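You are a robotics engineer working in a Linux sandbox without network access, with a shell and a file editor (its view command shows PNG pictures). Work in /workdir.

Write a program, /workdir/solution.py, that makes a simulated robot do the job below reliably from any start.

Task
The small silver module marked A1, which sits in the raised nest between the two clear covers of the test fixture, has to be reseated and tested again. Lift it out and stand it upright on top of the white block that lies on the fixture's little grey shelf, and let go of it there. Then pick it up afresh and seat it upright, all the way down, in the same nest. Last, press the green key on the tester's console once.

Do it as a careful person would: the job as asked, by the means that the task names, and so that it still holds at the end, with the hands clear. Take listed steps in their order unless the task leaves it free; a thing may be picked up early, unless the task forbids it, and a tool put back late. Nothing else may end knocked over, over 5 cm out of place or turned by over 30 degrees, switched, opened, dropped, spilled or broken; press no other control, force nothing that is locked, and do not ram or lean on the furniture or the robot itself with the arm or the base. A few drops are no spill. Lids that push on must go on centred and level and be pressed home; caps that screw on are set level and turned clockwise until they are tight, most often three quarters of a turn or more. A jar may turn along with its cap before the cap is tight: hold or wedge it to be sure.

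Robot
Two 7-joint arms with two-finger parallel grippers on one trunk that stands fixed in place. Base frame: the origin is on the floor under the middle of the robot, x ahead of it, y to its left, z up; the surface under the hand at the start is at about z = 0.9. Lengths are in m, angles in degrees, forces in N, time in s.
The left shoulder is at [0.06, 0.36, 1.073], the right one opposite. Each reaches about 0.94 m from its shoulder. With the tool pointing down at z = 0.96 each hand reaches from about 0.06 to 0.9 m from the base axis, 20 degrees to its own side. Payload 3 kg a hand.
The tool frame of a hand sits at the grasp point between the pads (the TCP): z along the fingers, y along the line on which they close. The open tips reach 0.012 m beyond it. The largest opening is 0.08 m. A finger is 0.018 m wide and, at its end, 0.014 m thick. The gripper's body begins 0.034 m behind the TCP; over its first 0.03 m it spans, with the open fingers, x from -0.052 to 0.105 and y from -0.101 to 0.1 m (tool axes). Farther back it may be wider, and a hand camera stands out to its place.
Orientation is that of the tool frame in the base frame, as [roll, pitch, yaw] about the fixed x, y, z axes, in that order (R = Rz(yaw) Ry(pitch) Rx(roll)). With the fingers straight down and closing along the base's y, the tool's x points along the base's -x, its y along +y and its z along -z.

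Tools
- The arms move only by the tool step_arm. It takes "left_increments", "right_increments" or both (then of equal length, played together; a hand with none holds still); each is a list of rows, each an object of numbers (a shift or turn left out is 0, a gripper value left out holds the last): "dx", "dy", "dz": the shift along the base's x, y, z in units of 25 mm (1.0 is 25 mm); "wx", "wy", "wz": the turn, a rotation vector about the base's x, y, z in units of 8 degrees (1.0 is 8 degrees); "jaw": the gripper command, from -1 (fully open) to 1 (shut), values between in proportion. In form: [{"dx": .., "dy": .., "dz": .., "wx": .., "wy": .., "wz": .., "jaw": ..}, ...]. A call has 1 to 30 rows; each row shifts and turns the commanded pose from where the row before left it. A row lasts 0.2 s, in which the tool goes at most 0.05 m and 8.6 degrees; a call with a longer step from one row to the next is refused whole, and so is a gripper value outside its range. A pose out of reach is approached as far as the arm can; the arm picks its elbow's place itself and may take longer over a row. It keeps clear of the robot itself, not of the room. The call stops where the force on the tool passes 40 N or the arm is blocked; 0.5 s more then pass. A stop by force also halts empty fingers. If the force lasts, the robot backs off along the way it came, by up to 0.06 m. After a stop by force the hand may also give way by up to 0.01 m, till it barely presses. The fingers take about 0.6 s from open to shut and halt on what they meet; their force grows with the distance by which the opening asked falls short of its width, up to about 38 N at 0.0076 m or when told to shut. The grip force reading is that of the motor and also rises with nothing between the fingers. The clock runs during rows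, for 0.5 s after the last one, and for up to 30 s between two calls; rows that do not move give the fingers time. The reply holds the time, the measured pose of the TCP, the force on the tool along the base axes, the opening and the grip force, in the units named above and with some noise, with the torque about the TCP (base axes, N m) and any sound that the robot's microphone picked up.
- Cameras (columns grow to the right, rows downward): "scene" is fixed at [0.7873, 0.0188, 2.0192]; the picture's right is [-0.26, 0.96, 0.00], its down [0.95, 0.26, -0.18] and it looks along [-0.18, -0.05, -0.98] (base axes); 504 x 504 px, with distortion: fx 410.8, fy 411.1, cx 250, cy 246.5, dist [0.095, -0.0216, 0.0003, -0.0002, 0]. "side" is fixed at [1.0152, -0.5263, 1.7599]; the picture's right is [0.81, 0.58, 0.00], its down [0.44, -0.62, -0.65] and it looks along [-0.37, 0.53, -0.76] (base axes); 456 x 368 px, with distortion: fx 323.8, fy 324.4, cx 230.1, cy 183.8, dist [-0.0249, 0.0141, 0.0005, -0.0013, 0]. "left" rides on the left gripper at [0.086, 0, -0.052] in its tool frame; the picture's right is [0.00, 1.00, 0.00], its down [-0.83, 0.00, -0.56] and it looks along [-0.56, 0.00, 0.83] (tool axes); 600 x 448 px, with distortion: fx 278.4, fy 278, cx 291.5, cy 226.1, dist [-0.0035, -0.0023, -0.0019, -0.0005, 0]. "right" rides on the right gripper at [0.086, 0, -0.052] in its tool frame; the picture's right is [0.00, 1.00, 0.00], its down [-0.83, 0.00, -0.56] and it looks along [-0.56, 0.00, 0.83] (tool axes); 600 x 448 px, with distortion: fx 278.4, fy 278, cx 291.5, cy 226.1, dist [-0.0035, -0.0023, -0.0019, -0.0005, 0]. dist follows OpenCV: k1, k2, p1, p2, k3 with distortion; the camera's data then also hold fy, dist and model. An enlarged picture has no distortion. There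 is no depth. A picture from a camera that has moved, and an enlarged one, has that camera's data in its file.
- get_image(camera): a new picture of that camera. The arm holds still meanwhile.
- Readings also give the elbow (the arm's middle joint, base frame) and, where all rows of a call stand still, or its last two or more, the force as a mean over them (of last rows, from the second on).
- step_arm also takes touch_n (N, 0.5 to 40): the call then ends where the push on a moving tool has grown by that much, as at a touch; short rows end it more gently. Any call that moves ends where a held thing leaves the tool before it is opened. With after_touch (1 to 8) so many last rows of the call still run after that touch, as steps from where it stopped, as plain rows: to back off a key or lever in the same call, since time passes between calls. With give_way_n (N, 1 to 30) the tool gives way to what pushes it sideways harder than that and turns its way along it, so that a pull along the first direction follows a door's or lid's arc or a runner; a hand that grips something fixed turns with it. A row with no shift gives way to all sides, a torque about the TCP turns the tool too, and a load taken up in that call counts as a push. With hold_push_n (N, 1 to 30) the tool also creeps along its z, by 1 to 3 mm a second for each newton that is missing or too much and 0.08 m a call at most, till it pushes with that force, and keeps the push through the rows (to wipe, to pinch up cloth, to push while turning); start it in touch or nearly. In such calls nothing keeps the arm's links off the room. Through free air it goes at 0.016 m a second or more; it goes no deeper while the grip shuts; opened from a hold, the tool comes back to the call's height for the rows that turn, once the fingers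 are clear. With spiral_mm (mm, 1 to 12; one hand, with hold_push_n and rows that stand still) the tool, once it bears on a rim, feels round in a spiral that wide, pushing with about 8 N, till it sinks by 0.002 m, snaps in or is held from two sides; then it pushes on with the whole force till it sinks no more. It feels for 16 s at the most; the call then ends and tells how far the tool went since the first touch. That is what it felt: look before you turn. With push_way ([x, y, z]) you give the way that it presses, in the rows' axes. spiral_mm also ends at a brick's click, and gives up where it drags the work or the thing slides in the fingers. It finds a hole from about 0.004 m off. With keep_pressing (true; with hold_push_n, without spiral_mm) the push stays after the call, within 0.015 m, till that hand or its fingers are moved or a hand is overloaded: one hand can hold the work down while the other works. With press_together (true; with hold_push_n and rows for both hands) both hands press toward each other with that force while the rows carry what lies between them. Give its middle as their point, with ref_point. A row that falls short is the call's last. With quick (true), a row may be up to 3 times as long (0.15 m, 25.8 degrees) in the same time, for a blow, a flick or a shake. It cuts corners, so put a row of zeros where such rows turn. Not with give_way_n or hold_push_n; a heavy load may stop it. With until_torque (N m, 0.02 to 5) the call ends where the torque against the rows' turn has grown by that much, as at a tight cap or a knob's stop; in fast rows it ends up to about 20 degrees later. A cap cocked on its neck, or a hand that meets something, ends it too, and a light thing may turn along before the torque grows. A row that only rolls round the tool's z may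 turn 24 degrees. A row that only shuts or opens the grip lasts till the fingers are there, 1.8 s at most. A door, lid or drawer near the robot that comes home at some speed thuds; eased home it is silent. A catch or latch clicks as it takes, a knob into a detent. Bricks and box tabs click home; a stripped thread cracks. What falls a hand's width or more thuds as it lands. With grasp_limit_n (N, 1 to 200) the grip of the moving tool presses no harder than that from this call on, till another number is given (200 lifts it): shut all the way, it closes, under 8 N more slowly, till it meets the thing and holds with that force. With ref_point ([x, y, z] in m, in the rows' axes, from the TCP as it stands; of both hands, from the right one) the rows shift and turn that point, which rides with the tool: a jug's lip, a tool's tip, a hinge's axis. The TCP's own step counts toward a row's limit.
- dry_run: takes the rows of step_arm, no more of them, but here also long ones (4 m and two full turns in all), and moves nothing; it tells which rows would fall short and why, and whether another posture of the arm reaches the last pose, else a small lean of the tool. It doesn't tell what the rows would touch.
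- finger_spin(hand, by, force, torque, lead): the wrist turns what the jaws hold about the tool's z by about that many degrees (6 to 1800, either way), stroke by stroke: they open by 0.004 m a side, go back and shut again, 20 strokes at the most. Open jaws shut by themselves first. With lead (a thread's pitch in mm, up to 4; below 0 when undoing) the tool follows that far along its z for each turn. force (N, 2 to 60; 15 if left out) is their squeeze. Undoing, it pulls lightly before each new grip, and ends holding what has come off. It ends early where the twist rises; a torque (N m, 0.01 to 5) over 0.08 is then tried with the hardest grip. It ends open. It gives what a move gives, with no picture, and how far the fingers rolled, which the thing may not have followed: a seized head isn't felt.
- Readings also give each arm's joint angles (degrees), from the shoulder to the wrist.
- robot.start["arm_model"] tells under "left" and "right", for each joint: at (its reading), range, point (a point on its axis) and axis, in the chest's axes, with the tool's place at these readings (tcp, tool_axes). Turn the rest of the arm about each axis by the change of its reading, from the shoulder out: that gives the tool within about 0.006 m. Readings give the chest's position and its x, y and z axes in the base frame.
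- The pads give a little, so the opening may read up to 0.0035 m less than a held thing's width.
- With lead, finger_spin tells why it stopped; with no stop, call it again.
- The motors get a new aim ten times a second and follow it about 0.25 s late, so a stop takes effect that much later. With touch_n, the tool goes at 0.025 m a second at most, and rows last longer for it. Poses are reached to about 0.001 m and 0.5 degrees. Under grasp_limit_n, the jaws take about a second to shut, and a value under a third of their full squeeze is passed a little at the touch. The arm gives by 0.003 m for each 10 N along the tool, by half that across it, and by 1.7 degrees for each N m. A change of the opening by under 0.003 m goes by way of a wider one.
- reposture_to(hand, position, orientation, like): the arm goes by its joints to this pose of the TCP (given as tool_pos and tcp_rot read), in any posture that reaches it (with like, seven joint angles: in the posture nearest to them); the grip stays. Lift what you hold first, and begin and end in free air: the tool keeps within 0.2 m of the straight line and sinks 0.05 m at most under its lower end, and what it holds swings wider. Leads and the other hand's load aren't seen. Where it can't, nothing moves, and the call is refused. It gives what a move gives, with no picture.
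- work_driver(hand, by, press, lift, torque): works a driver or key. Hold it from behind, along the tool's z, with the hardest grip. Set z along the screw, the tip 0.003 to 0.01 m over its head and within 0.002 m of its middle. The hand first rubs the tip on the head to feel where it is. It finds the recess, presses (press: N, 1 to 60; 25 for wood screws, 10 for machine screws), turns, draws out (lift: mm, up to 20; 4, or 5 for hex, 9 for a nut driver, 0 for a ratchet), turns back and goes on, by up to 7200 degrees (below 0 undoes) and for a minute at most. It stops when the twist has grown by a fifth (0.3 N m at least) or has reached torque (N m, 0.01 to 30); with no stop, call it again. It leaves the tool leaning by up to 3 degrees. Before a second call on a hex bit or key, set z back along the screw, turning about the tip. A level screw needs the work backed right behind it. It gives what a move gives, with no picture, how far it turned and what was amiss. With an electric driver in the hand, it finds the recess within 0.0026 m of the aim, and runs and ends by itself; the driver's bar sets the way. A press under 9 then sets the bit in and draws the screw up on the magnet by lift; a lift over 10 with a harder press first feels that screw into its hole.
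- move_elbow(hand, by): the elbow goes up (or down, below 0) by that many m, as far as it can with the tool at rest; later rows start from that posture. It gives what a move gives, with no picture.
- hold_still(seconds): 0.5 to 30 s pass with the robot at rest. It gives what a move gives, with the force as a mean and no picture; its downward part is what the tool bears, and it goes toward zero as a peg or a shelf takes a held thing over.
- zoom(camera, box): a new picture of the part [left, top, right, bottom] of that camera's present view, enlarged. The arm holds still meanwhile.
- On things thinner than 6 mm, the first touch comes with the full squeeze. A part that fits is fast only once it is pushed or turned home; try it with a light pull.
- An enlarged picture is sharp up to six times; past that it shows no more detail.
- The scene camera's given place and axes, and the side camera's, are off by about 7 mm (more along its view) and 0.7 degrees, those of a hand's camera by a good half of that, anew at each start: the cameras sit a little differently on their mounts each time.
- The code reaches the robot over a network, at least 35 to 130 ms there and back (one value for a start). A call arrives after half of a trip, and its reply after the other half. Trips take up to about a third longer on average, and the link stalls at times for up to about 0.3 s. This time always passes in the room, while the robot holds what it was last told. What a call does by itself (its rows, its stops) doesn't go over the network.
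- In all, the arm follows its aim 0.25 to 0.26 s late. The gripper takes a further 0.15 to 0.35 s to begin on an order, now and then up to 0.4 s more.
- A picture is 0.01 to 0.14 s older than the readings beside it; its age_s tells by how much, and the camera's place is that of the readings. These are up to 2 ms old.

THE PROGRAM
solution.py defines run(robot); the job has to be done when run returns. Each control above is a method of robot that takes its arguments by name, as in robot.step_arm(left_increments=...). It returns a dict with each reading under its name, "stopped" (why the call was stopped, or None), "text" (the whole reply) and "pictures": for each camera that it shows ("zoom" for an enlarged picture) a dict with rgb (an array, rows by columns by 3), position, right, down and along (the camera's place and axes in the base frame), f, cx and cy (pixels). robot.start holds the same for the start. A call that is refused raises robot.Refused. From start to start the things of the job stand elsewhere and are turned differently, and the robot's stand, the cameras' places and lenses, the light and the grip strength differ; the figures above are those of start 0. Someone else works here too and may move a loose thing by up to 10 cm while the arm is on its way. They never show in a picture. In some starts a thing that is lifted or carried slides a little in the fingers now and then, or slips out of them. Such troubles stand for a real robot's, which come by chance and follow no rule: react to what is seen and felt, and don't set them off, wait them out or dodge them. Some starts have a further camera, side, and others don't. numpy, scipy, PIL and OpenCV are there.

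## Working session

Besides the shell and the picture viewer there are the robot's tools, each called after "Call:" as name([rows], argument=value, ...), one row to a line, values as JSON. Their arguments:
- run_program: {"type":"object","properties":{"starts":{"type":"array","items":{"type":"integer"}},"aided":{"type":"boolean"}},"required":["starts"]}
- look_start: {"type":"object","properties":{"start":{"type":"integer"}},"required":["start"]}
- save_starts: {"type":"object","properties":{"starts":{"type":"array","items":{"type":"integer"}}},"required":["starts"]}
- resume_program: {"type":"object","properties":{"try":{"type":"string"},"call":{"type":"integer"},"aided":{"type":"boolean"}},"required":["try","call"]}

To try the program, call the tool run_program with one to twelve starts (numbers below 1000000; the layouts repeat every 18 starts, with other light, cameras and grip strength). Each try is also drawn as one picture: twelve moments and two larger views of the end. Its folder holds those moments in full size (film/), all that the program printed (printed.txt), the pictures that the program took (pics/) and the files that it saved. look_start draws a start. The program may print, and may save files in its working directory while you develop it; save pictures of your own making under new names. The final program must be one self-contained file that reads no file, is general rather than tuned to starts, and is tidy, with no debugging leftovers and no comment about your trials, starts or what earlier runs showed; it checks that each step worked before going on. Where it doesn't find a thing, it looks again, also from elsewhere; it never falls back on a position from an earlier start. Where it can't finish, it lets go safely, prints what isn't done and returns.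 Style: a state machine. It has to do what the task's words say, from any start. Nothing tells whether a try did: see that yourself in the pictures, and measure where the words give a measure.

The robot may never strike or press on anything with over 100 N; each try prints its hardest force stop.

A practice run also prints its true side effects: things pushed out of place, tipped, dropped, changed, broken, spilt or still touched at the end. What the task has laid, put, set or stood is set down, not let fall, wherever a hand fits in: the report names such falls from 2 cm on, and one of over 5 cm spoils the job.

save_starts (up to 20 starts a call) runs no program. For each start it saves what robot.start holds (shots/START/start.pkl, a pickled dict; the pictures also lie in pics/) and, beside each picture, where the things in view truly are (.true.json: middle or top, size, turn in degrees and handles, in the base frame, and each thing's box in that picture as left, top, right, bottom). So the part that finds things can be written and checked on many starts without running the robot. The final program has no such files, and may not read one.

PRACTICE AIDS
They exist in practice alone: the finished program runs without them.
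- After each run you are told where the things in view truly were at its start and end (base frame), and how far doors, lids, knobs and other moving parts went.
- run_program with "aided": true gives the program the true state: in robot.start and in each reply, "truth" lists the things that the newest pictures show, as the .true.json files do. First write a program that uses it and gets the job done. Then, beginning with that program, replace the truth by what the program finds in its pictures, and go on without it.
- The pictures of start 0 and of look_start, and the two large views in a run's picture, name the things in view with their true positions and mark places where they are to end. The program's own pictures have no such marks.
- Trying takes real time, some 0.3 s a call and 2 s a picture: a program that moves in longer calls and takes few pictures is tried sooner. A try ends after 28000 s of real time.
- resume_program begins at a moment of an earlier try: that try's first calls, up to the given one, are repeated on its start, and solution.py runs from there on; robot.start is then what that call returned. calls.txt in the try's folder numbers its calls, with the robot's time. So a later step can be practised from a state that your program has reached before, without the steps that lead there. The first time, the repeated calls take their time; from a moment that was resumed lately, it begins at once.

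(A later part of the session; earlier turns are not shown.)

View /workdir/pics/m_scene0.png

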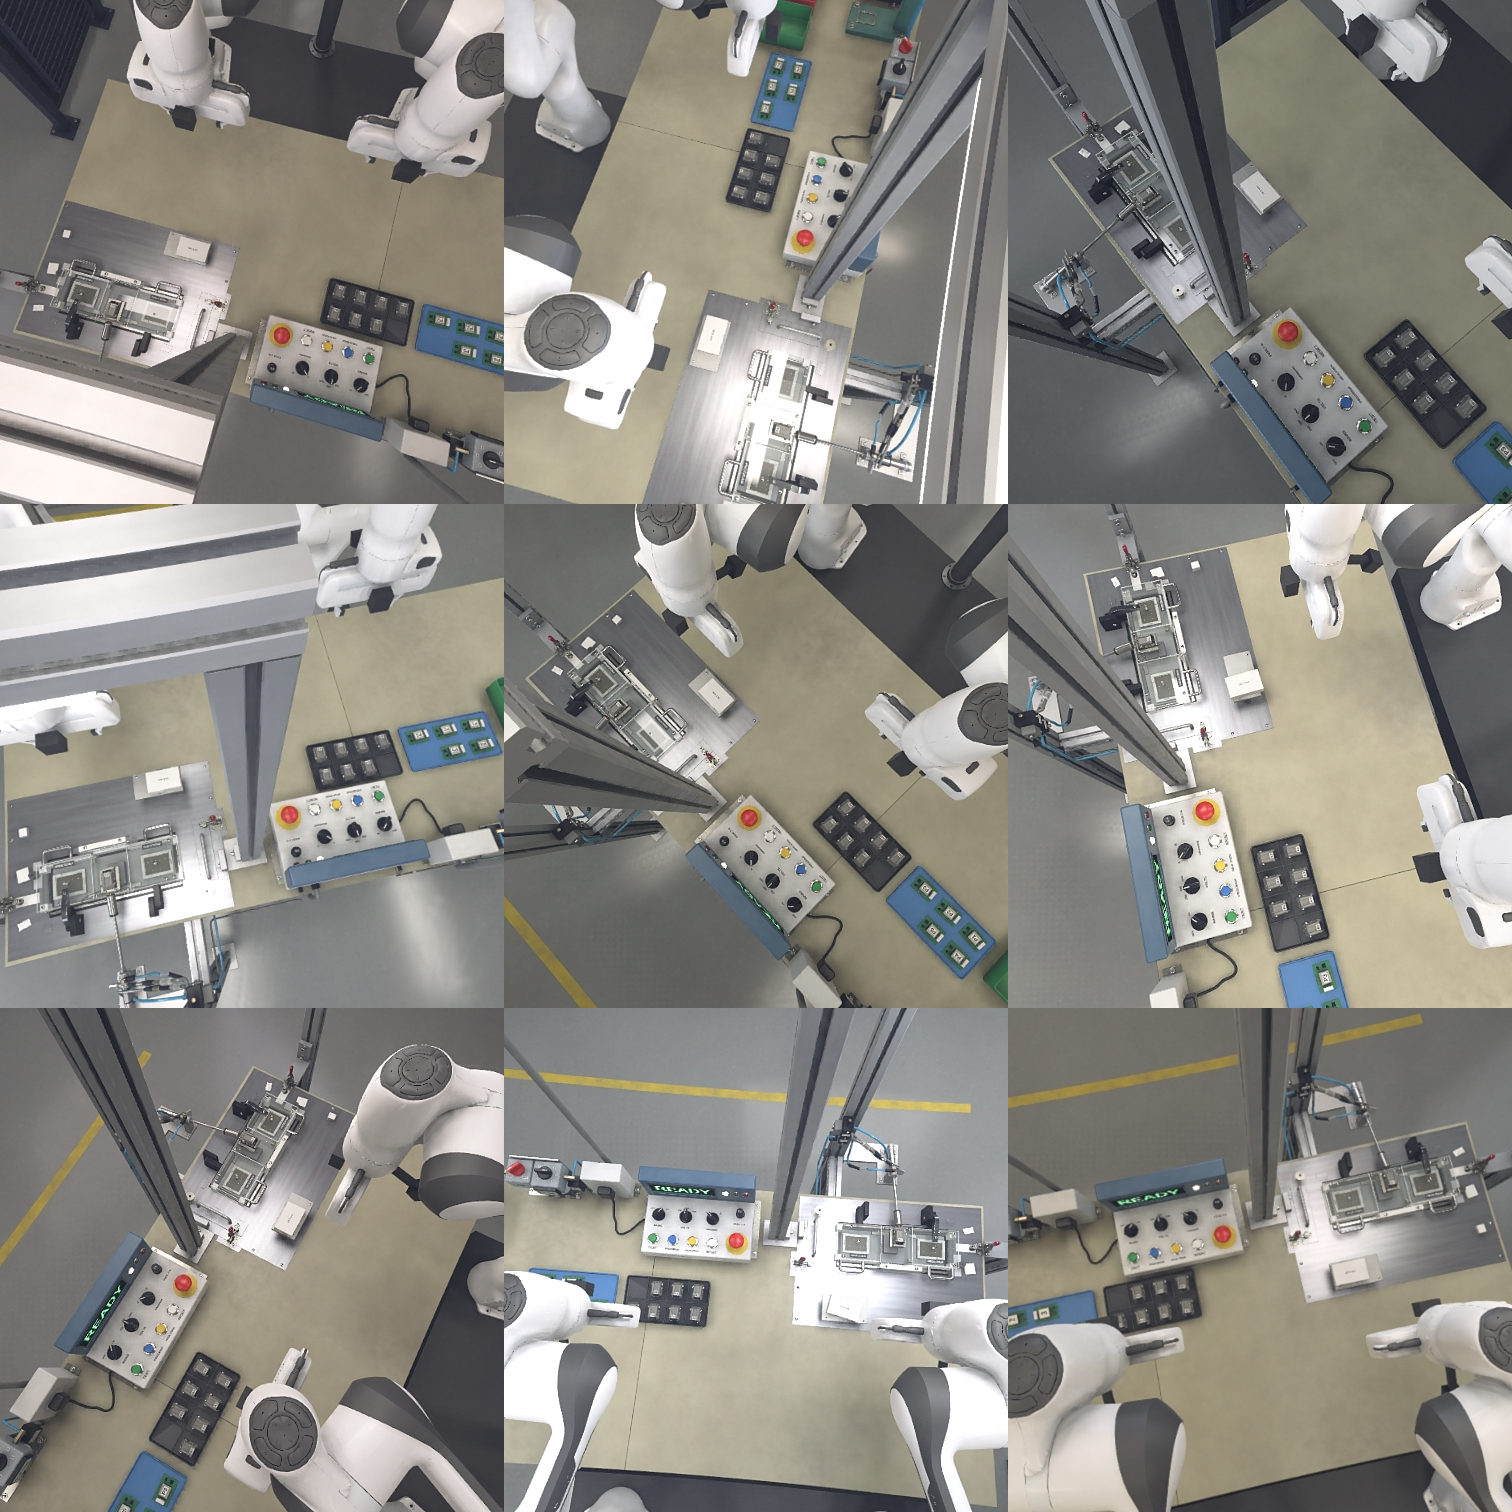

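```bash
cd /workdir; python3 -c "
from PIL import Image
import pickle
D=[pickle.load(open(f'/workdir/shots/{s}/start.pkl','rb')) for s in range(18)]
for s,d in enumerate(D): print(s,d['left_tcp_rot'],d['right_tcp_rot'],d['right_joint angles'],[ (c,p['rgb'].shape,p['f'],p['cx'],p['cy']) for c,p in d['pictures'].items()])
ims=[Image.fromarray(d['pictures']['right']['rgb']) for d in D]
for k in range(2):
    M=Image.new('RGB',(600*3,448*3))
    for i in range(9): M.paste(ims[k*9+i],((i%3)*600,(i//3)*448))
    M.save(f'/workdir/pics/m_right{k}.png')
"
```

```text
0 [-180.0, 0.0, 180.0] [-180.0, 0.0, 180.0] [13.7, -21.8, 8.0, 107.5, 3.0, 94.1, 21.4] [('scene', (504, 504, 3), 410.8, 250.0, 246.5), ('right', (448, 600, 3), 278.4, 291.5, 226.1), ('left', (448, 600, 3), 278.4, 291.5, 226.1), ('side', (368, 456, 3), 323.8, 230.1, 183.8)]
1 [180.0, 0.0, -180.0] [180.0, 0.0, 180.0] [5.1, -3.3, 5.5, 91.0, 0.3, 92.3, 10.6] [('scene', (504, 504, 3), 440.9, 250.0, 246.5), ('right', (448, 600, 3), 278.4, 291.5, 226.1), ('left', (448, 600, 3), 278.4, 291.5, 226.1), ('side', (368, 456, 3), 389.4, 230.1, 183.8)]
2 [-180.0, 0.0, -180.0] [-180.0, 0.0, 180.0] [19.1, -12.7, 8.7, 94.7, 1.9, 97.9, 27.9] [('scene', (504, 504, 3), 505.1, 250.0, 246.5), ('right', (448, 600, 3), 278.4, 291.5, 226.1), ('left', (448, 600, 3), 278.4, 291.5, 226.1), ('side', (368, 456, 3), 484.1, 230.1, 183.8)]
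3 [180.0, 0.0, 180.0] [180.0, 0.0, 180.0] [4.5, 5.9, 3.7, 80.1, -0.4, 94.0, 8.1] [('scene', (504, 504, 3), 428.3, 250.0, 246.5), ('right', (448, 600, 3), 278.4, 291.5, 226.1), ('left', (448, 600, 3), 278.4, 291.5, 226.1), ('side', (368, 456, 3), 458.9, 230.1, 183.8)]
4 [-180.0, 0.0, -180.0] [-180.0, 0.0, 180.0] [8.9, 5.4, 6.1, 80.3, -0.6, 94.3, 14.9] [('scene', (504, 504, 3), 436.4, 250.0, 246.5), ('right', (448, 600, 3), 278.4, 291.5, 226.1), ('left', (448, 600, 3), 278.4, 291.5, 226.1), ('side', (368, 456, 3), 394.0, 230.1, 183.8)]
5 [180.0, 0.0, 180.0] [-180.0, 0.0, -180.0] [12.4, -3.8, 5.5, 96.5, 0.4, 87.2, 17.9] [('scene', (504, 504, 3), 469.7, 250.0, 246.5), ('right', (448, 600, 3), 278.4, 291.5, 226.1), ('left', (448, 600, 3), 278.4, 291.5, 226.1), ('side', (368, 456, 3), 459.9, 230.1, 183.8)]
6 [180.0, 0.0, -180.0] [-180.0, 0.0, 180.0] [16.1, -1.8, 5.4, 84.2, 0.2, 97.6, 21.4] [('scene', (504, 504, 3), 436.5, 250.0, 246.5), ('right', (448, 600, 3), 278.4, 291.5, 226.1), ('left', (448, 600, 3), 278.4, 291.5, 226.1), ('side', (368, 456, 3), 459.8, 230.1, 183.8)]
7 [-180.0, 0.0, -180.0] [180.0, 0.0, 180.0] [5.3, -4.0, 3.8, 97.4, 0.3, 86.6, 9.1] [('scene', (504, 504, 3), 412.2, 250.0, 246.5), ('right', (448, 600, 3), 278.4, 291.5, 226.1), ('left', (448, 600, 3), 278.4, 291.5, 226.1), ('side', (368, 456, 3), 359.8, 230.1, 183.8)]
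8 [-180.0, 0.0, 180.0] [-180.0, 0.0, 180.0] [6.6, -16.1, 10.1, 111.1, 2.8, 84.8, 16.1] [('scene', (504, 504, 3), 446.6, 250.0, 246.5), ('right', (448, 600, 3), 278.4, 291.5, 226.1), ('left', (448, 600, 3), 278.4, 291.5, 226.1), ('side', (368, 456, 3), 424.5, 230.1, 183.8)]
9 [-180.0, 0.0, -180.0] [-180.0, 0.0, 180.0] [5.5, 2.6, 4.4, 93.1, -0.2, 84.3, 9.9] [('scene', (504, 504, 3), 511.1, 250.0, 246.5), ('right', (448, 600, 3), 278.4, 291.5, 226.1), ('left', (448, 600, 3), 278.4, 291.5, 226.1), ('side', (368, 456, 3), 347.0, 230.1, 183.8)]
10 [180.0, 0.0, 180.0] [-180.0, 0.0, 180.0] [11.0, -16.4, 10.1, 112.0, 2.9, 84.2, 20.4] [('scene', (504, 504, 3), 406.4, 250.0, 246.5), ('right', (448, 600, 3), 278.4, 291.5, 226.1), ('left', (448, 600, 3), 278.4, 291.5, 226.1), ('side', (368, 456, 3), 335.1, 230.1, 183.8)]
11 [180.0, 0.0, 180.0] [-180.0, 0.0, -179.9] [7.5, -13.6, 8.3, 107.7, 1.9, 85.8, 15.4] [('scene', (504, 504, 3), 452.6, 250.0, 246.5), ('right', (448, 600, 3), 278.4, 291.5, 226.1), ('left', (448, 600, 3), 278.4, 291.5, 226.1), ('side', (368, 456, 3), 381.2, 230.1, 183.8)]
12 [180.0, 0.0, 180.0] [-180.0, 0.0, 180.0] [9.3, 0.4, 5.3, 85.0, 0.0, 94.6, 14.6] [('scene', (504, 504, 3), 375.6, 250.0, 246.5), ('right', (448, 600, 3), 278.4, 291.5, 226.1), ('left', (448, 600, 3), 278.4, 291.5, 226.1), ('side', (368, 456, 3), 341.0, 230.1, 183.8)]
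13 [180.0, 0.0, -180.0] [180.0, 0.0, -180.0] [4.2, -2.6, 2.9, 96.3, 0.1, 86.4, 7.1] [('scene', (504, 504, 3), 447.8, 250.0, 246.5), ('right', (448, 600, 3), 278.4, 291.5, 226.1), ('left', (448, 600, 3), 278.4, 291.5, 226.1), ('side', (368, 456, 3), 351.6, 230.1, 183.8)]
14 [180.0, 0.0, -180.0] [-180.0, 0.0, 180.0] [8.2, -22.4, 8.0, 114.5, 3.0, 87.7, 15.4] [('scene', (504, 504, 3), 382.5, 250.0, 246.5), ('right', (448, 600, 3), 278.4, 291.5, 226.1), ('left', (448, 600, 3), 278.4, 291.5, 226.1), ('side', (368, 456, 3), 484.1, 230.1, 183.8)]
15 [-180.0, 0.0, -180.0] [180.0, 0.0, 180.0] [19.1, -12.2, 6.8, 109.2, 1.5, 83.0, 25.6] [('scene', (504, 504, 3), 455.6, 250.0, 246.5), ('right', (448, 600, 3), 278.4, 291.5, 226.1), ('left', (448, 600, 3), 278.4, 291.5, 226.1), ('side', (368, 456, 3), 318.8, 230.1, 183.8)]
16 [-180.0, 0.0, -180.0] [-180.0, 0.0, 180.0] [13.9, -17.6, 9.6, 99.5, 2.9, 97.9, 23.5] [('scene', (504, 504, 3), 414.1, 250.0, 246.5), ('right', (448, 600, 3), 278.4, 291.5, 226.1), ('left', (448, 600, 3), 278.4, 291.5, 226.1), ('side', (368, 456, 3), 345.9, 230.1, 183.8)]
17 [-180.0, 0.0, -180.0] [180.0, 0.0, 180.0] [8.7, -11.2, 7.3, 99.9, 1.4, 91.2, 15.9] [('scene', (504, 504, 3), 469.1, 250.0, 246.5), ('right', (448, 600, 3), 278.4, 291.5, 226.1), ('left', (448, 600, 3), 278.4, 291.5, 226.1), ('side', (368, 456, 3), 359.5, 230.1, 183.8)]
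```

View /workdir/pics/m_right0.png

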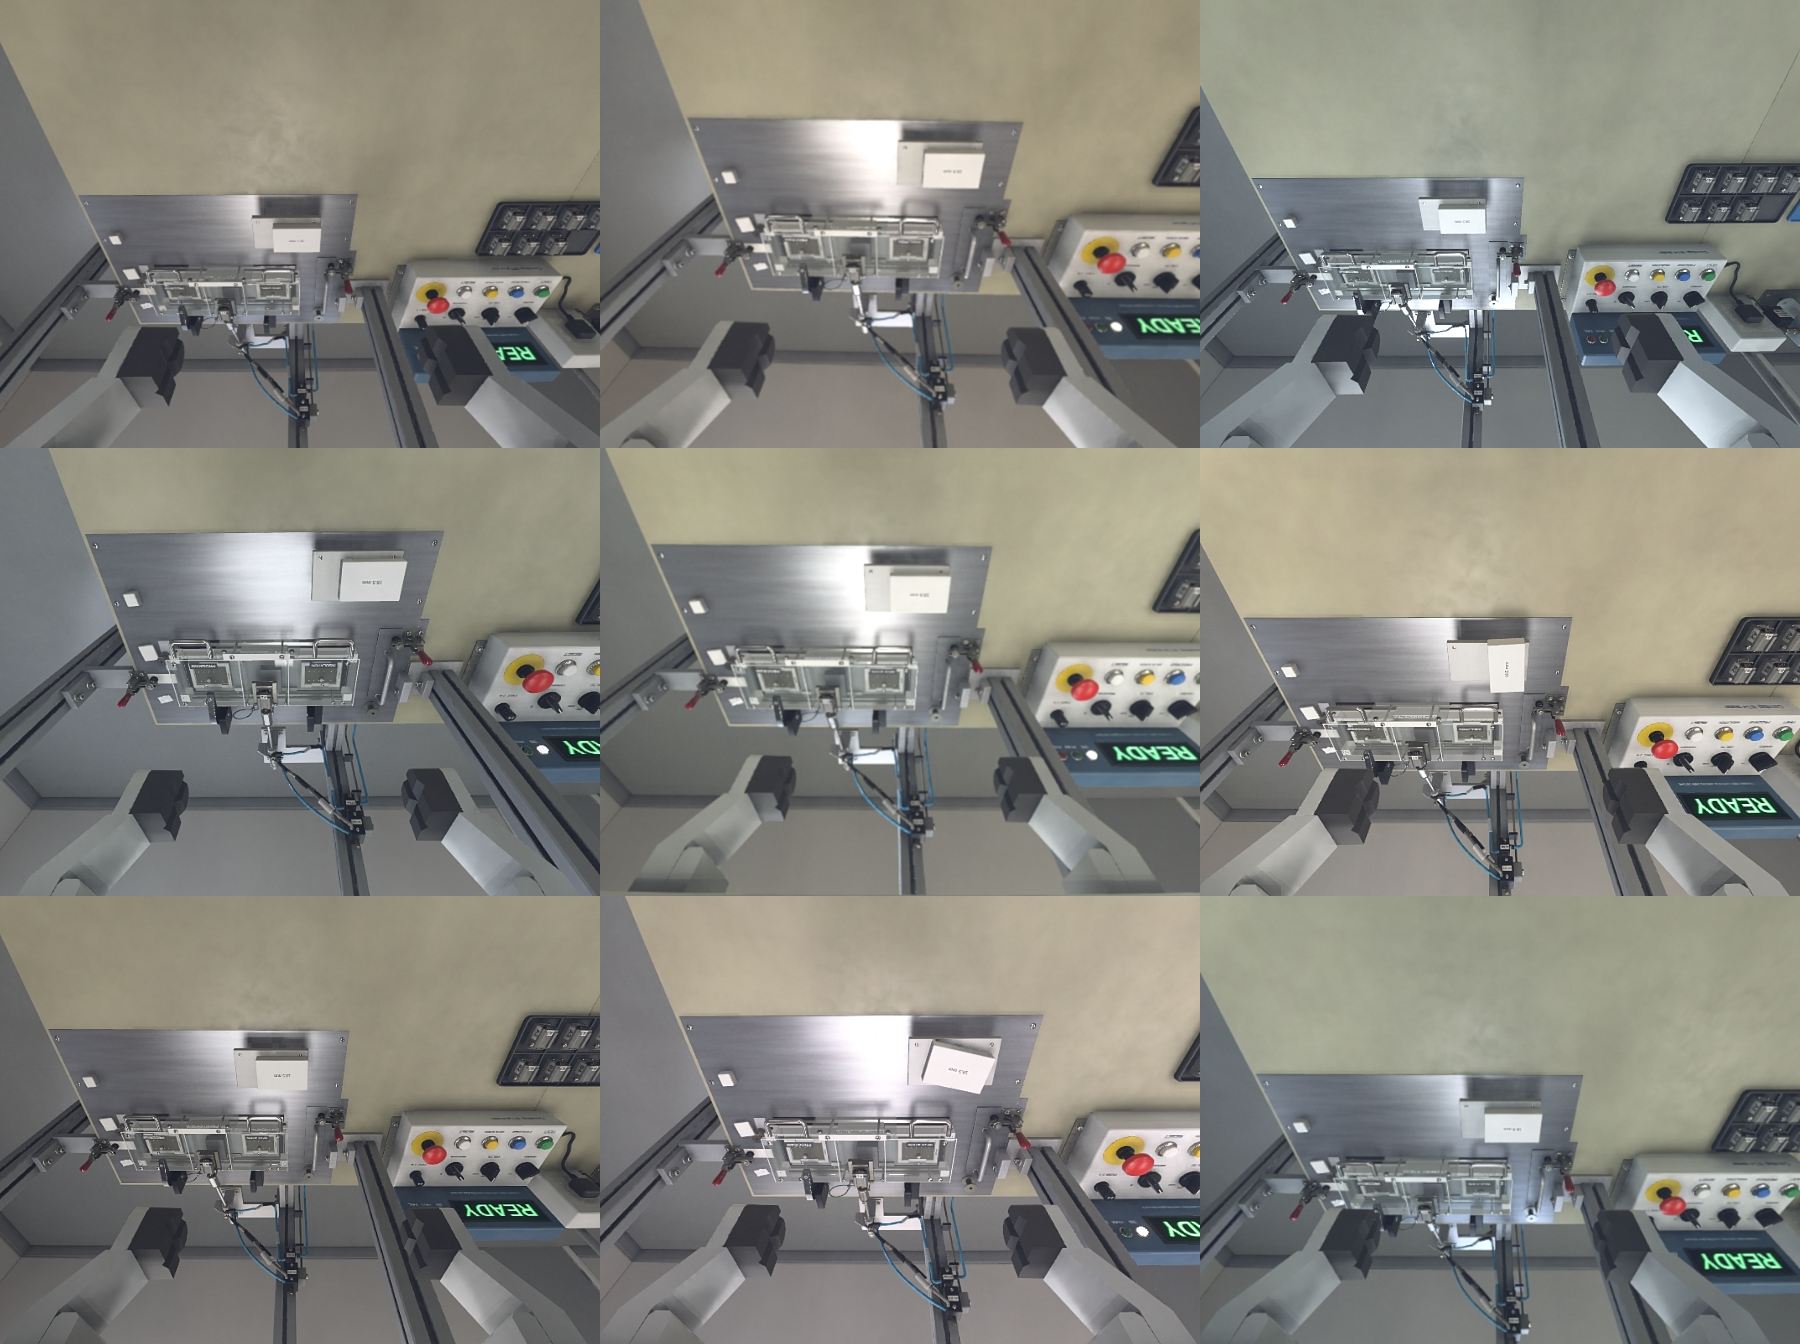

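```bash
mkdir -p /workdir/dev; cd /workdir; cat > dev/lib.py <<'EOF'
import numpy as np, pickle
from scipy.spatial.transform import Rotation as Rot
DOWN = np.diag([-1.0, 1.0, -1.0])
def rot(yaw=0, pitch=0, roll=0):
    return Rot.from_euler('xyz',[roll,pitch,yaw],degrees=True).as_matrix() @ DOWN
class Arm:
    def __init__(s, robot, side):
        s.r=robot; s.side=side; s.last=robot.start
    @property
    def pos(s): return np.array(s.last[s.side+'_tool_pos'])
    @property
    def R(s): return Rot.from_euler('xyz', s.last[s.side+'_tcp_rot'], degrees=True).as_matrix()
    def rows(s, pos, R, step=0.04):
        d=np.array(pos)-s.pos
        w=Rot.from_matrix((s.R if R is None else R)@s.R.T).as_rotvec(degrees=True)
        n=int(max(1,np.ceil(np.linalg.norm(d)/step),np.ceil(np.linalg.norm(w)/7)))
        d=d/n/0.025; w=w/n/8
        return [dict(dx=d[0],dy=d[1],dz=d[2],wx=w[0],wy=w[1],wz=w[2]) for _ in range(n)]
    def step(s, rows, **k):
        s.last=s.r.step_arm(**{s.side+'_increments':rows},**k); return s.last
    def move(s,pos,R=None,step=0.04,jaw=None,**k):
        rows=s.rows(pos,R,step)
        if jaw is not None: rows[0]['jaw']=jaw
        r=s.step(rows,**k)
        print('move',np.round(pos,4),'->',s.pos,r[s.side+'_tcp_rot'],r['stopped'],r[s.side+'_force'],r[s.side+'_opening'],list(r['pictures']))
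        return r
EOF
cat > dev/e1.py <<'EOF'
def run(robot):
    R=Arm(robot,'right'); L=Arm(robot,'left')
    out={}
    def shot(name,cam,box=None):
        r=robot.get_image(camera=cam) if box is None else robot.zoom(camera=cam,box=box)
        out[name]=r
        print(name,list(r['pictures']),{k:(v if k!='rgb' else v.shape) for k,v in list(r['pictures'].values())[0].items()})
    r=R.move([0.78,-0.329,1.15],rot())
    print(r['text'])
    shot('a','right')
    R.move([0.82,-0.329,1.06],rot())
    shot('b','right')
    shot('bz','right',[200,150,400,300])
    R.move([0.848,-0.329,1.02],rot())
    shot('c','right')
    shot('cz','right',[200,150,400,300])
    shot('sz','side',[170,270,270,360])
    shot('scz','scene',[70,270,160,360])
    R.move([0.848,-0.329,1.10],rot())
    R.move([0.80,-0.329,1.10],rot(yaw=90))
    R.move([0.848,-0.329,1.06],rot(yaw=90))
    shot('d','right')
    shot('dz','right',[200,120,400,270])
    R.move([0.80,-0.329,1.12],rot())
    R.move([0.649,-0.18,1.08],rot())
    shot('e','right')
    L.move([0.77,0.315,1.08],rot())
    shot('f','left')
    pickle.dump(out,open('e1.pkl','wb'))
EOF
cat dev/lib.py dev/e1.py > solution.py
```

```text
(no output)
```

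Call:
run_program(starts=[0], aided=true)

```text
start 0: the program ran to its end; ended at 20 s after 20 calls; force stops 0; side effects: none; picture: runs/002_start0/film.png
truly, at the start (base frame, m): small silver module middle [0.848, -0.329, 0.96], turned 90.0 degrees; white setting block middle [0.649, -0.179, 0.964], turned 90.0 degrees; green test key middle [0.792, 0.315, 0.963], slid to -0.0 (shut 0.0, open 0.004); small silver module middle [0.647, 0.218, 0.918], turned 87.0 degrees; small silver module middle [0.647, 0.273, 0.918], turned 89.0 degrees
truly, at the end (base frame, m): small silver module middle [0.848, -0.329, 0.96], turned 90.0 degrees; white setting block middle [0.649, -0.179, 0.964], turned 90.0 degrees; green test key middle [0.792, 0.315, 0.963], slid to -0.0 (shut 0.0, open 0.004); blue program key middle [0.792, 0.263, 0.963], slid to -0.0 (shut 0.0, open 0.004); main switch middle [0.858, 0.308, 0.965], turned to 90.0 degrees (shut 0.0, open 90.0); yellow insulation key middle [0.792, 0.211, 0.963], slid to -0.0 (shut 0.0, open 0.004); test voltage dial middle [0.858, 0.236, 0.965], turned to 45.0 degrees (shut 0.0, open 90.0); small silver module middle [0.707, 0.328, 0.918], turned 92.0 degrees; small silver module middle [0.707, 0.273, 0.918], turned 90.0 degrees; white reset key middle [0.792, 0.159, 0.963], slid to -0.0 (shut 0.0, open 0.004); right clamp lever middle [0.765, -0.08, 0.957], turned to -0.0 degrees (shut 0.0, open 59.0); black module tray middle [0.677, 0.3, 0.906], turned 90.0 degrees; small silver module middle [0.707, 0.218, 0.918], turned 88.0 degrees; small silver module middle [0.647, 0.328, 0.918], turned 91.0 degrees; small silver module middle [0.647, 0.273, 0.918], turned 89.0 degrees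; firmware dial middle [0.858, 0.164, 0.965], turned to 0.0 degrees (shut 0.0, open 90.0)
truly, parts that move: green test key slides from 0 (shut) to 4 (open) mm: -0 at the start, -0 to -0 on the way, -0 at the end; programming cover turns from 0 (shut) to 100 (open) degrees: -0 at the start, -0 to -0 on the way, -0 at the end; insulation test cover turns from 0 (shut) to 100 (open) degrees: -0 at the start, -0 to -0 on the way, -0 at the end; test probe slides from 0 (shut) to 12 (open) mm: -0 at the start, -0 to -0 on the way, -0 at the end; left clamp lever turns from 0 (shut) to 59 (open) degrees: -0 at the start, -0 to -0 on the way, -0 at the end; right clamp lever turns from 0 (shut) to 59 (open) degrees: -0 at the start, -0 to -0 on the way, -0 at the end; left clamp bar turns from -3 (shut) to 90 (open) degrees: -1.7 at the start, -1.7 to -1.7 on the way, -1.7 at the end; insulation test pin bed slides from 0 (shut) to 2 (open) mm: -0 at the start, -0 to -0 on the way, -0 at the end
t': array([0.8146, 0.58  , 0.    ]), 'down': array([ 0.4433, -0.6225, -0.645 ]), 'along': array([-0.3741,  0.5254, -0.7642]), 'f': 1328.3, 'cx': 268.9, 'cy': -353.4, 'age_s': 0.084, 'rgb': (373, 456, 3)}
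scz ['zoom'] {'position': array([0.7873, 0.0188, 2.0192]), 'right': array([-0.2637,  0.9646,  0.    ]), 'down': array([ 0.9485,  0.2593, -0.1818]), 'along': array([-0.1754, -0.0479, -0.9833]), 'f': 2325.2, 'cx': 1004.3, 'cy': -130.8, 'age_s': 0.111, 'rgb': (504, 504, 3)}
move [ 0.848 -0.329  1.1  ] -> [ 0.8464 -0.3293  1.0373] [-180.0, 0.1, 180.0] None [-0.1, 0.6, 0.1] 0.0801 []
move [ 0.8   -0.329  1.1  ] -> [ 0.7983 -0.3292  1.099 ] [179.9, -0.2, -90.0] None [0.2, 1.0, 0.9] 0.0801 []
move [ 0.848 -0.329  1.06 ] -> [ 0.8383 -0.3264  1.0658] [-180.0, 0.3, -90.1] None [0.0, 0.6, -0.9] 0.0801 []
d ['right'] {'position': array([ 0.8385, -0.4129,  1.1181]), 'right': array([-1.0e+00,  2.2e-03, -9.0e-04]), 'down': array([0.0013, 0.8247, 0.5655]), 'along': array([ 0.002 ,  0.5655, -0.8247]), 'f': 278.4, 'cx': 291.5, 'cy': 226.1, 'fy': 278.0, 'dist': array([-0.0035, -0.0023, -0.0019, -0.0005,  0.    ]), 'model': 'radial', 'age_s': 0.02, 'rgb': (448, 600, 3)}
dz ['zoom'] {'position': array([ 0.8384, -0.4128,  1.1186]), 'right': array([-1.    ,  0.0022, -0.0015]), 'down': array([0.0011, 0.8247, 0.5655]), 'along': array([ 0.0025,  0.5655, -0.8247]), 'f': 827.9, 'cx': 274.4, 'cy': 315.6, 'age_s': 0.024, 'rgb': (447, 600, 3)}
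move [ 0.8   -0.329  1.12 ] -> [ 0.7987 -0.3314  1.1226] [-179.8, 0.0, 179.9] None [-0.4, -0.2, -0.7] 0.0801 []
move [ 0.649 -0.18   1.08 ] -> [ 0.6474 -0.1834  1.0797] [-179.7, 0.0, 179.9] None [0.2, -0.2, -0.3] 0.0801 []
e ['right'] {'position': array([ 0.5612, -0.183 ,  1.1323]), 'right': array([ 0.0028,  1.    , -0.0045]), 'down': array([8.268e-01, 2.000e-04, 5.626e-01]), 'along': array([ 0.5625, -0.0053, -0.8268]), 'f': 278.4, 'cx': 291.5, 'cy': 226.1, 'fy': 278.0, 'dist': array([-0.0035, -0.0023, -0.0019, -0.0005,  0.    ]), 'model': 'radial', 'age_s': 0.04, 'rgb': (448, 600, 3)}
move [0.77  0.315 1.08 ] -> [0.7684 0.3151 1.0817] [-179.9, -0.1, 180.0] None [-0.1, -0.5, 0.2] 0.0798 []
f ['left'] {'position': array([0.6823, 0.3156, 1.1342]), 'right': array([ 8.0e-04,  1.0e+00, -1.1e-03]), 'down': array([ 0.8265, -0.    ,  0.5629]), 'along': array([ 0.5629, -0.0014, -0.8265]), 'f': 278.4, 'cx': 291.5, 'cy': 226.1, 'fy': 278.0, 'dist': array([-0.0035, -0.0023, -0.0019, -0.0005,  0.    ]), 'model': 'radial', 'age_s': 0.014, 'rgb': (448, 600, 3)}
```

```bash
cd /workdir; ls -R runs/002_start0; cat runs/002_start0/calls.txt | cut -c1-250; grep -v "^[a-z]* \['" runs/002_start0/printed.txt
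```

```text
runs/002_start0:
calls.txt
e1.pkl
film
film.png
pics
printed.txt
solution.py

runs/002_start0/film:
00_0s.png
01_0s.png
02_6s.png
03_6s.png
04_6s.png
05_11s.png
06_11s.png
07_17s.png
08_17s.png
09_17s.png
10_20s.png
11_20s.png

runs/002_start0/pics:
000_left.json
000_left.png
000_right.json
000_right.png
000_scene.json
000_scene.png
000_side.json
000_side.png
002_right.json
002_right.png
004_right.json
004_right.png
005_zoom.json
005_zoom.png
008_right.json
008_right.png
009_zoom.json
009_zoom.png
010_zoom.json
010_zoom.png
011_zoom.json
011_zoom.png
016_right.json
016_right.png
017_zoom.json
017_zoom.png
021_right.json
021_right.png
023_left.json
023_left.png
1 3.4 s step_arm
2 3.4 s get_image
3 4.7 s step_arm
4 4.8 s get_image
5 4.8 s zoom
6 5.9 s step_arm
7 6.0 s get_image
8 6.0 s zoom
9 6.1 s zoom
10 6.2 s zoom
11 7.7 s step_arm
12 10.9 s step_arm
13 12.2 s step_arm
14 12.2 s get_image
15 12.3 s zoom
16 15.5 s step_arm
17 17.2 s step_arm
18 17.3 s get_image
19 20.0 s step_arm
20 20.1 s get_image
move [ 0.78  -0.329  1.15 ] -> [ 0.7779 -0.3313  1.1526] [-180.0, 0.0, -179.9] None [-0.3, 0.8, 0.1] 0.0801 []
t: 3.4
left_tool_pos: [0.4451, 0.1929, 1.3057]
left_tcp_rot: [-180.0, 0.0, 180.0]
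left_force: [-0.6, 1.1, -0.4]
left_torque: [0.0, -0.02, 0.01]
left_opening: 0.0798
left_grasp_force: 0.0
left_joint angles: [13.1, -22.5, 7.8, 107.2, 3.0, 95.1, 20.6]
left_elbow: [0.0117, 0.3581, 1.3958]
right_tool_pos: [0.7779, -0.3313, 1.1526]
right_tcp_rot: [-180.0, 0.0, -179.9]
right_force: [-0.3, 0.8, 0.1]
right_torque: [0.01, -0.02, -0.01]
right_opening: 0.0801
right_grasp_force: 0.1
right_joint angles: [3.0, 33.7, -1.2, 58.3, 0.7, 88.0, 1.9]
right_elbow: [0.3042, -0.3476, 1.2914]
right joints allow a turn about the tool's z of: [120.0, -220.0]
chest position: [0.0, -0.0001, 1.073]
chest axes: [[1.0, 0.0001, 0.0001], [-0.0001, 1.0, 0.0], [-0.0001, 0.0, 1.0]]
move [ 0.82  -0.329  1.06 ] -> [ 0.8223 -0.3267  1.058 ] [-180.0, -0.1, -179.9] None [1.2, -0.1, -0.5] 0.0801 []
move [ 0.848 -0.329  1.02 ] -> [ 0.8468 -0.3285  1.0199] [-180.0, 0.0, 180.0] None [-0.3, -0.4, -0.2] 0.0801 []
move [ 0.848 -0.329  1.1  ] -> [ 0.8464 -0.3293  1.0373] [-180.0, 0.1, 180.0] None [-0.1, 0.6, 0.1] 0.0801 []
move [ 0.8   -0.329  1.1  ] -> [ 0.7983 -0.3292  1.099 ] [179.9, -0.2, -90.0] None [0.2, 1.0, 0.9] 0.0801 []
move [ 0.848 -0.329  1.06 ] -> [ 0.8383 -0.3264  1.0658] [-180.0, 0.3, -90.1] None [0.0, 0.6, -0.9] 0.0801 []
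move [ 0.8   -0.329  1.12 ] -> [ 0.7987 -0.3314  1.1226] [-179.8, 0.0, 179.9] None [-0.4, -0.2, -0.7] 0.0801 []
move [ 0.649 -0.18   1.08 ] -> [ 0.6474 -0.1834  1.0797] [-179.7, 0.0, 179.9] None [0.2, -0.2, -0.3] 0.0801 []
move [0.77  0.315 1.08 ] -> [0.7684 0.3151 1.0817] [-179.9, -0.1, 180.0] None [-0.1, -0.5, 0.2] 0.0798 []
```

View /workdir/runs/002_start0/film.png

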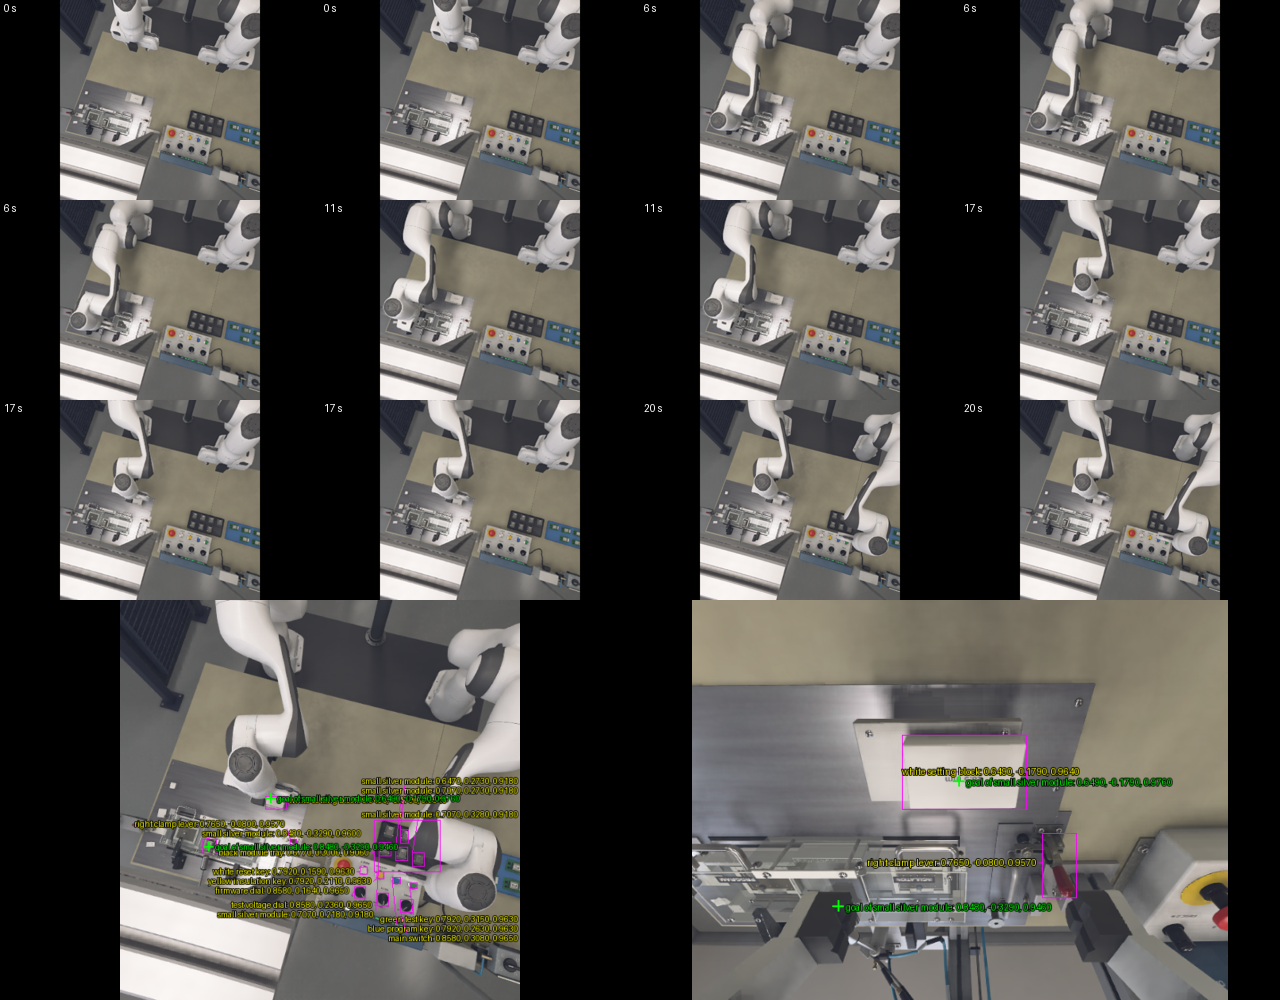

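View /workdir/runs/002_start0/pics/008_right.png

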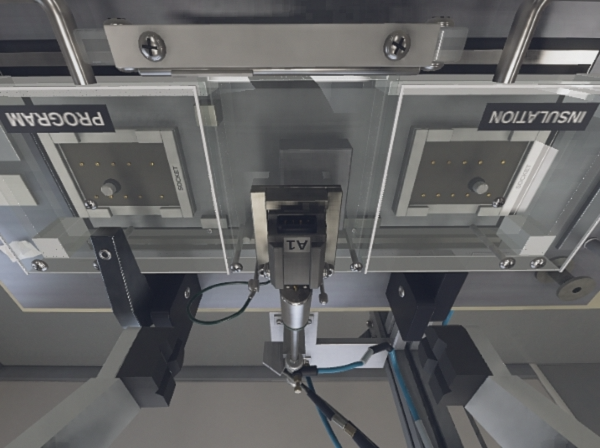

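View /workdir/runs/002_start0/pics/009_zoom.png

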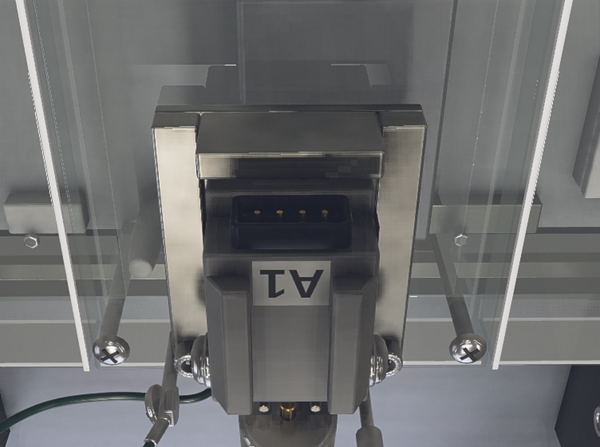

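View /workdir/runs/002_start0/pics/017_zoom.png

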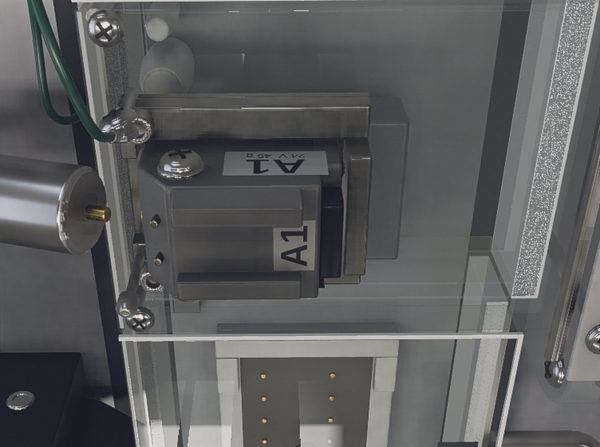

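View /workdir/runs/002_start0/pics/023_left.png

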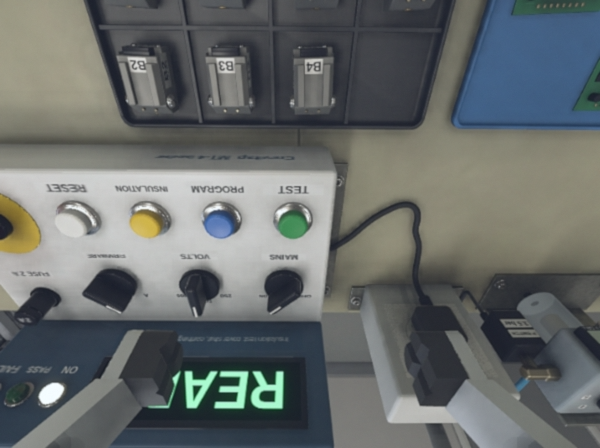

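View /workdir/runs/002_start0/pics/002_right.png

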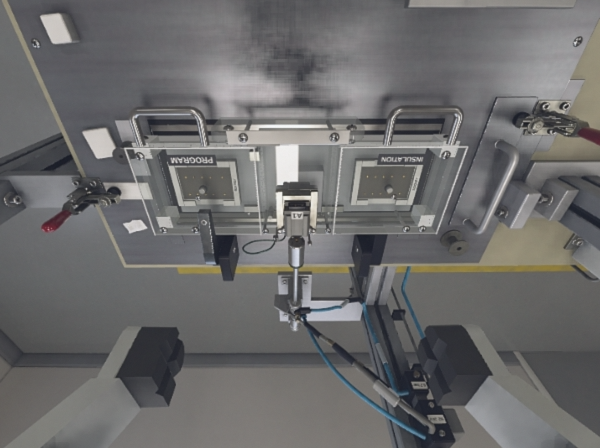

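```bash
cd /workdir; cat > dev/lib.py <<'EOF'
import numpy as np, pickle, cv2
from scipy.spatial.transform import Rotation as Rot
DOWN = np.diag([-1.0, 1.0, -1.0])
def rot(yaw=0, lean=0, roll=0):
    "yaw about the tool's own axis, then leaned so that the fingers point forward"
    return Rot.from_euler('zyx',[yaw,-lean,roll],degrees=True).as_matrix() @ DOWN
class Arm:
    def __init__(s, robot, side):
        s.r=robot; s.side=side; s.last=robot.start
        s.cp=s.pos; s.cR=s.R
    @property
    def pos(s): return np.array(s.last[s.side+'_tool_pos'])
    @property
    def R(s): return Rot.from_euler('xyz', s.last[s.side+'_tcp_rot'], degrees=True).as_matrix()
    def rows(s, pos, R, step=0.04):
        d=np.array(pos)-s.cp
        R=s.cR if R is None else R
        w=Rot.from_matrix(R@s.cR.T).as_rotvec(degrees=True)
        n=int(max(1,np.ceil(np.linalg.norm(d)/step),np.ceil(np.linalg.norm(w)/7)))
        d=d/n/0.025; w=w/n/8
        s.cp=np.array(pos,float); s.cR=R
        return [dict(dx=d[0],dy=d[1],dz=d[2],wx=w[0],wy=w[1],wz=w[2]) for _ in range(n)]
    def step(s, rows, **k):
        s.last=s.r.step_arm(**{s.side+'_increments':rows},**k); return s.last
    def show(s,tag):
        r=s.last
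        e=Rot.from_matrix(s.R@s.cR.T).as_rotvec(degrees=True)
        print(tag,'t',r['t'],np.round(s.cp,4),'err',np.round((s.pos-s.cp)*1000,1),np.round(e,1),r['stopped'],'F',r[s.side+'_force'],'T',r[s.side+'_torque'],'op',r[s.side+'_opening'],r[s.side+'_grasp_force'],r[s.side+'_joint angles'])
    def move(s,pos,R=None,step=0.04,jaw=None,rest=2,**k):
        rows=s.rows(pos,R,step)+[{} for _ in range(rest)]
        if jaw is not None: rows[0]['jaw']=jaw
        while rows:
            r=s.step(rows[:30],**k); rows=rows[30:]
        s.show('move')
        if r['stopped'] or np.linalg.norm(s.pos-s.cp)>0.005:
            print(r['text'].split('\n')[0], [l for l in r['text'].split('\n') if not l.startswith(('left_','right_','chest','t:'))])
            s.cp=s.pos; s.cR=s.R
        return r
    def still(s,t=0.5):
        s.last=s.r.hold_still(seconds=t); s.show('still')
    def jaw(s,w,n=3,**k):
        s.step([dict(jaw=1-2*w/0.08)]+[{} for _ in range(n)],**k); s.show('jaw')
OUT={}
def project(p,X):
    d=np.asarray(X,float)-p['position']
    x=d@p['right']/(d@p['along']); y=d@p['down']/(d@p['along'])
    return np.stack([p['cx']+p['f']*x,p['cy']+p.get('fy',p['f'])*y],-1)
def campose(arm):
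    R=arm.R
    return dict(position=arm.pos+R@[0.086,0,-0.052],right=R@[0,1,0],down=R@[-0.8265,0,-0.563],along=R@[-0.563,0,0.8265],f=278.4,cx=291.5,cy=226.1)
def shot(robot,name,cam,box=None):
    r=robot.get_image(camera=cam) if box is None else robot.zoom(camera=cam,box=[int(b) for b in box])
    OUT[name]=r
    cv2.imwrite(f'v_{name}.png',list(r['pictures'].values())[0]['rgb'][...,::-1])
    pickle.dump(OUT,open('out.pkl','wb'))
    return r
def zoomat(robot,name,arm,X,size):
    c=campose(arm); u,v=project(c,X); h=size/2*278.4/((np.array(X)-c['position'])@c['along'])
    h=min(max(h,50),290); k=h*448/600
    u=np.clip(u,h,600-h); v=np.clip(v,k,448-k)
    return shot(robot,name,arm.side,[u-h,v-k,u+h,v+k])
EOF
cat > dev/e2.py <<'EOF'
def run(robot):
    R=Arm(robot,'right')
    M=np.array([0.848,-0.329,0.96])
    def both(n):
        shot(robot,n,'right'); zoomat(robot,n+'z',R,M,0.09)
    R.move([0.80,-0.329,1.10],rot(0,15),rest=0); R.still(); R.still()
    both('a')
    R.move([0.848,-0.329,1.01],rot(0,17)); R.still(); both('b')
    R.move([0.848,-0.329,1.06],rot(0,17))
    R.move([0.848,-0.329,1.06],rot(90,17))
    R.move([0.848,-0.329,1.015],rot(90,10)); both('c')
    R.move([0.848,-0.329,1.06],rot(90,17))
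    R.move([0.82,-0.329,1.08],rot(135,17)); both('d')
    R.move([0.82,-0.329,1.08],rot(180,17)); both('e')
    shot(robot,'e_side','side',[100,200,400,368])
    R.move([0.848,-0.329,1.02],rot(180,17)); both('f')
    shot(robot,'f_side','side',[100,200,400,368])
    R.move([0.82,-0.329,1.08],rot(180,17))
    R.move([0.82,-0.329,1.08],rot(90,17))
    R.move([0.82,-0.329,1.08],rot(0,17))
    R.move([0.848,-0.329,1.06],rot(-45,17)); both('g')
    R.move([0.848,-0.329,1.06],rot(-90,17))
    R.move([0.848,-0.329,1.02],rot(-90,10)); both('h')
    R.move([0.80,-0.329,1.08],rot(-90,17))
    R.move([0.80,-0.329,1.08],rot(0,17))
    R.move([0.80,-0.329,1.1],rot(0,45)); both('i')
EOF
cat dev/lib.py dev/e2.py > solution.py
```

```text
(no output)
```

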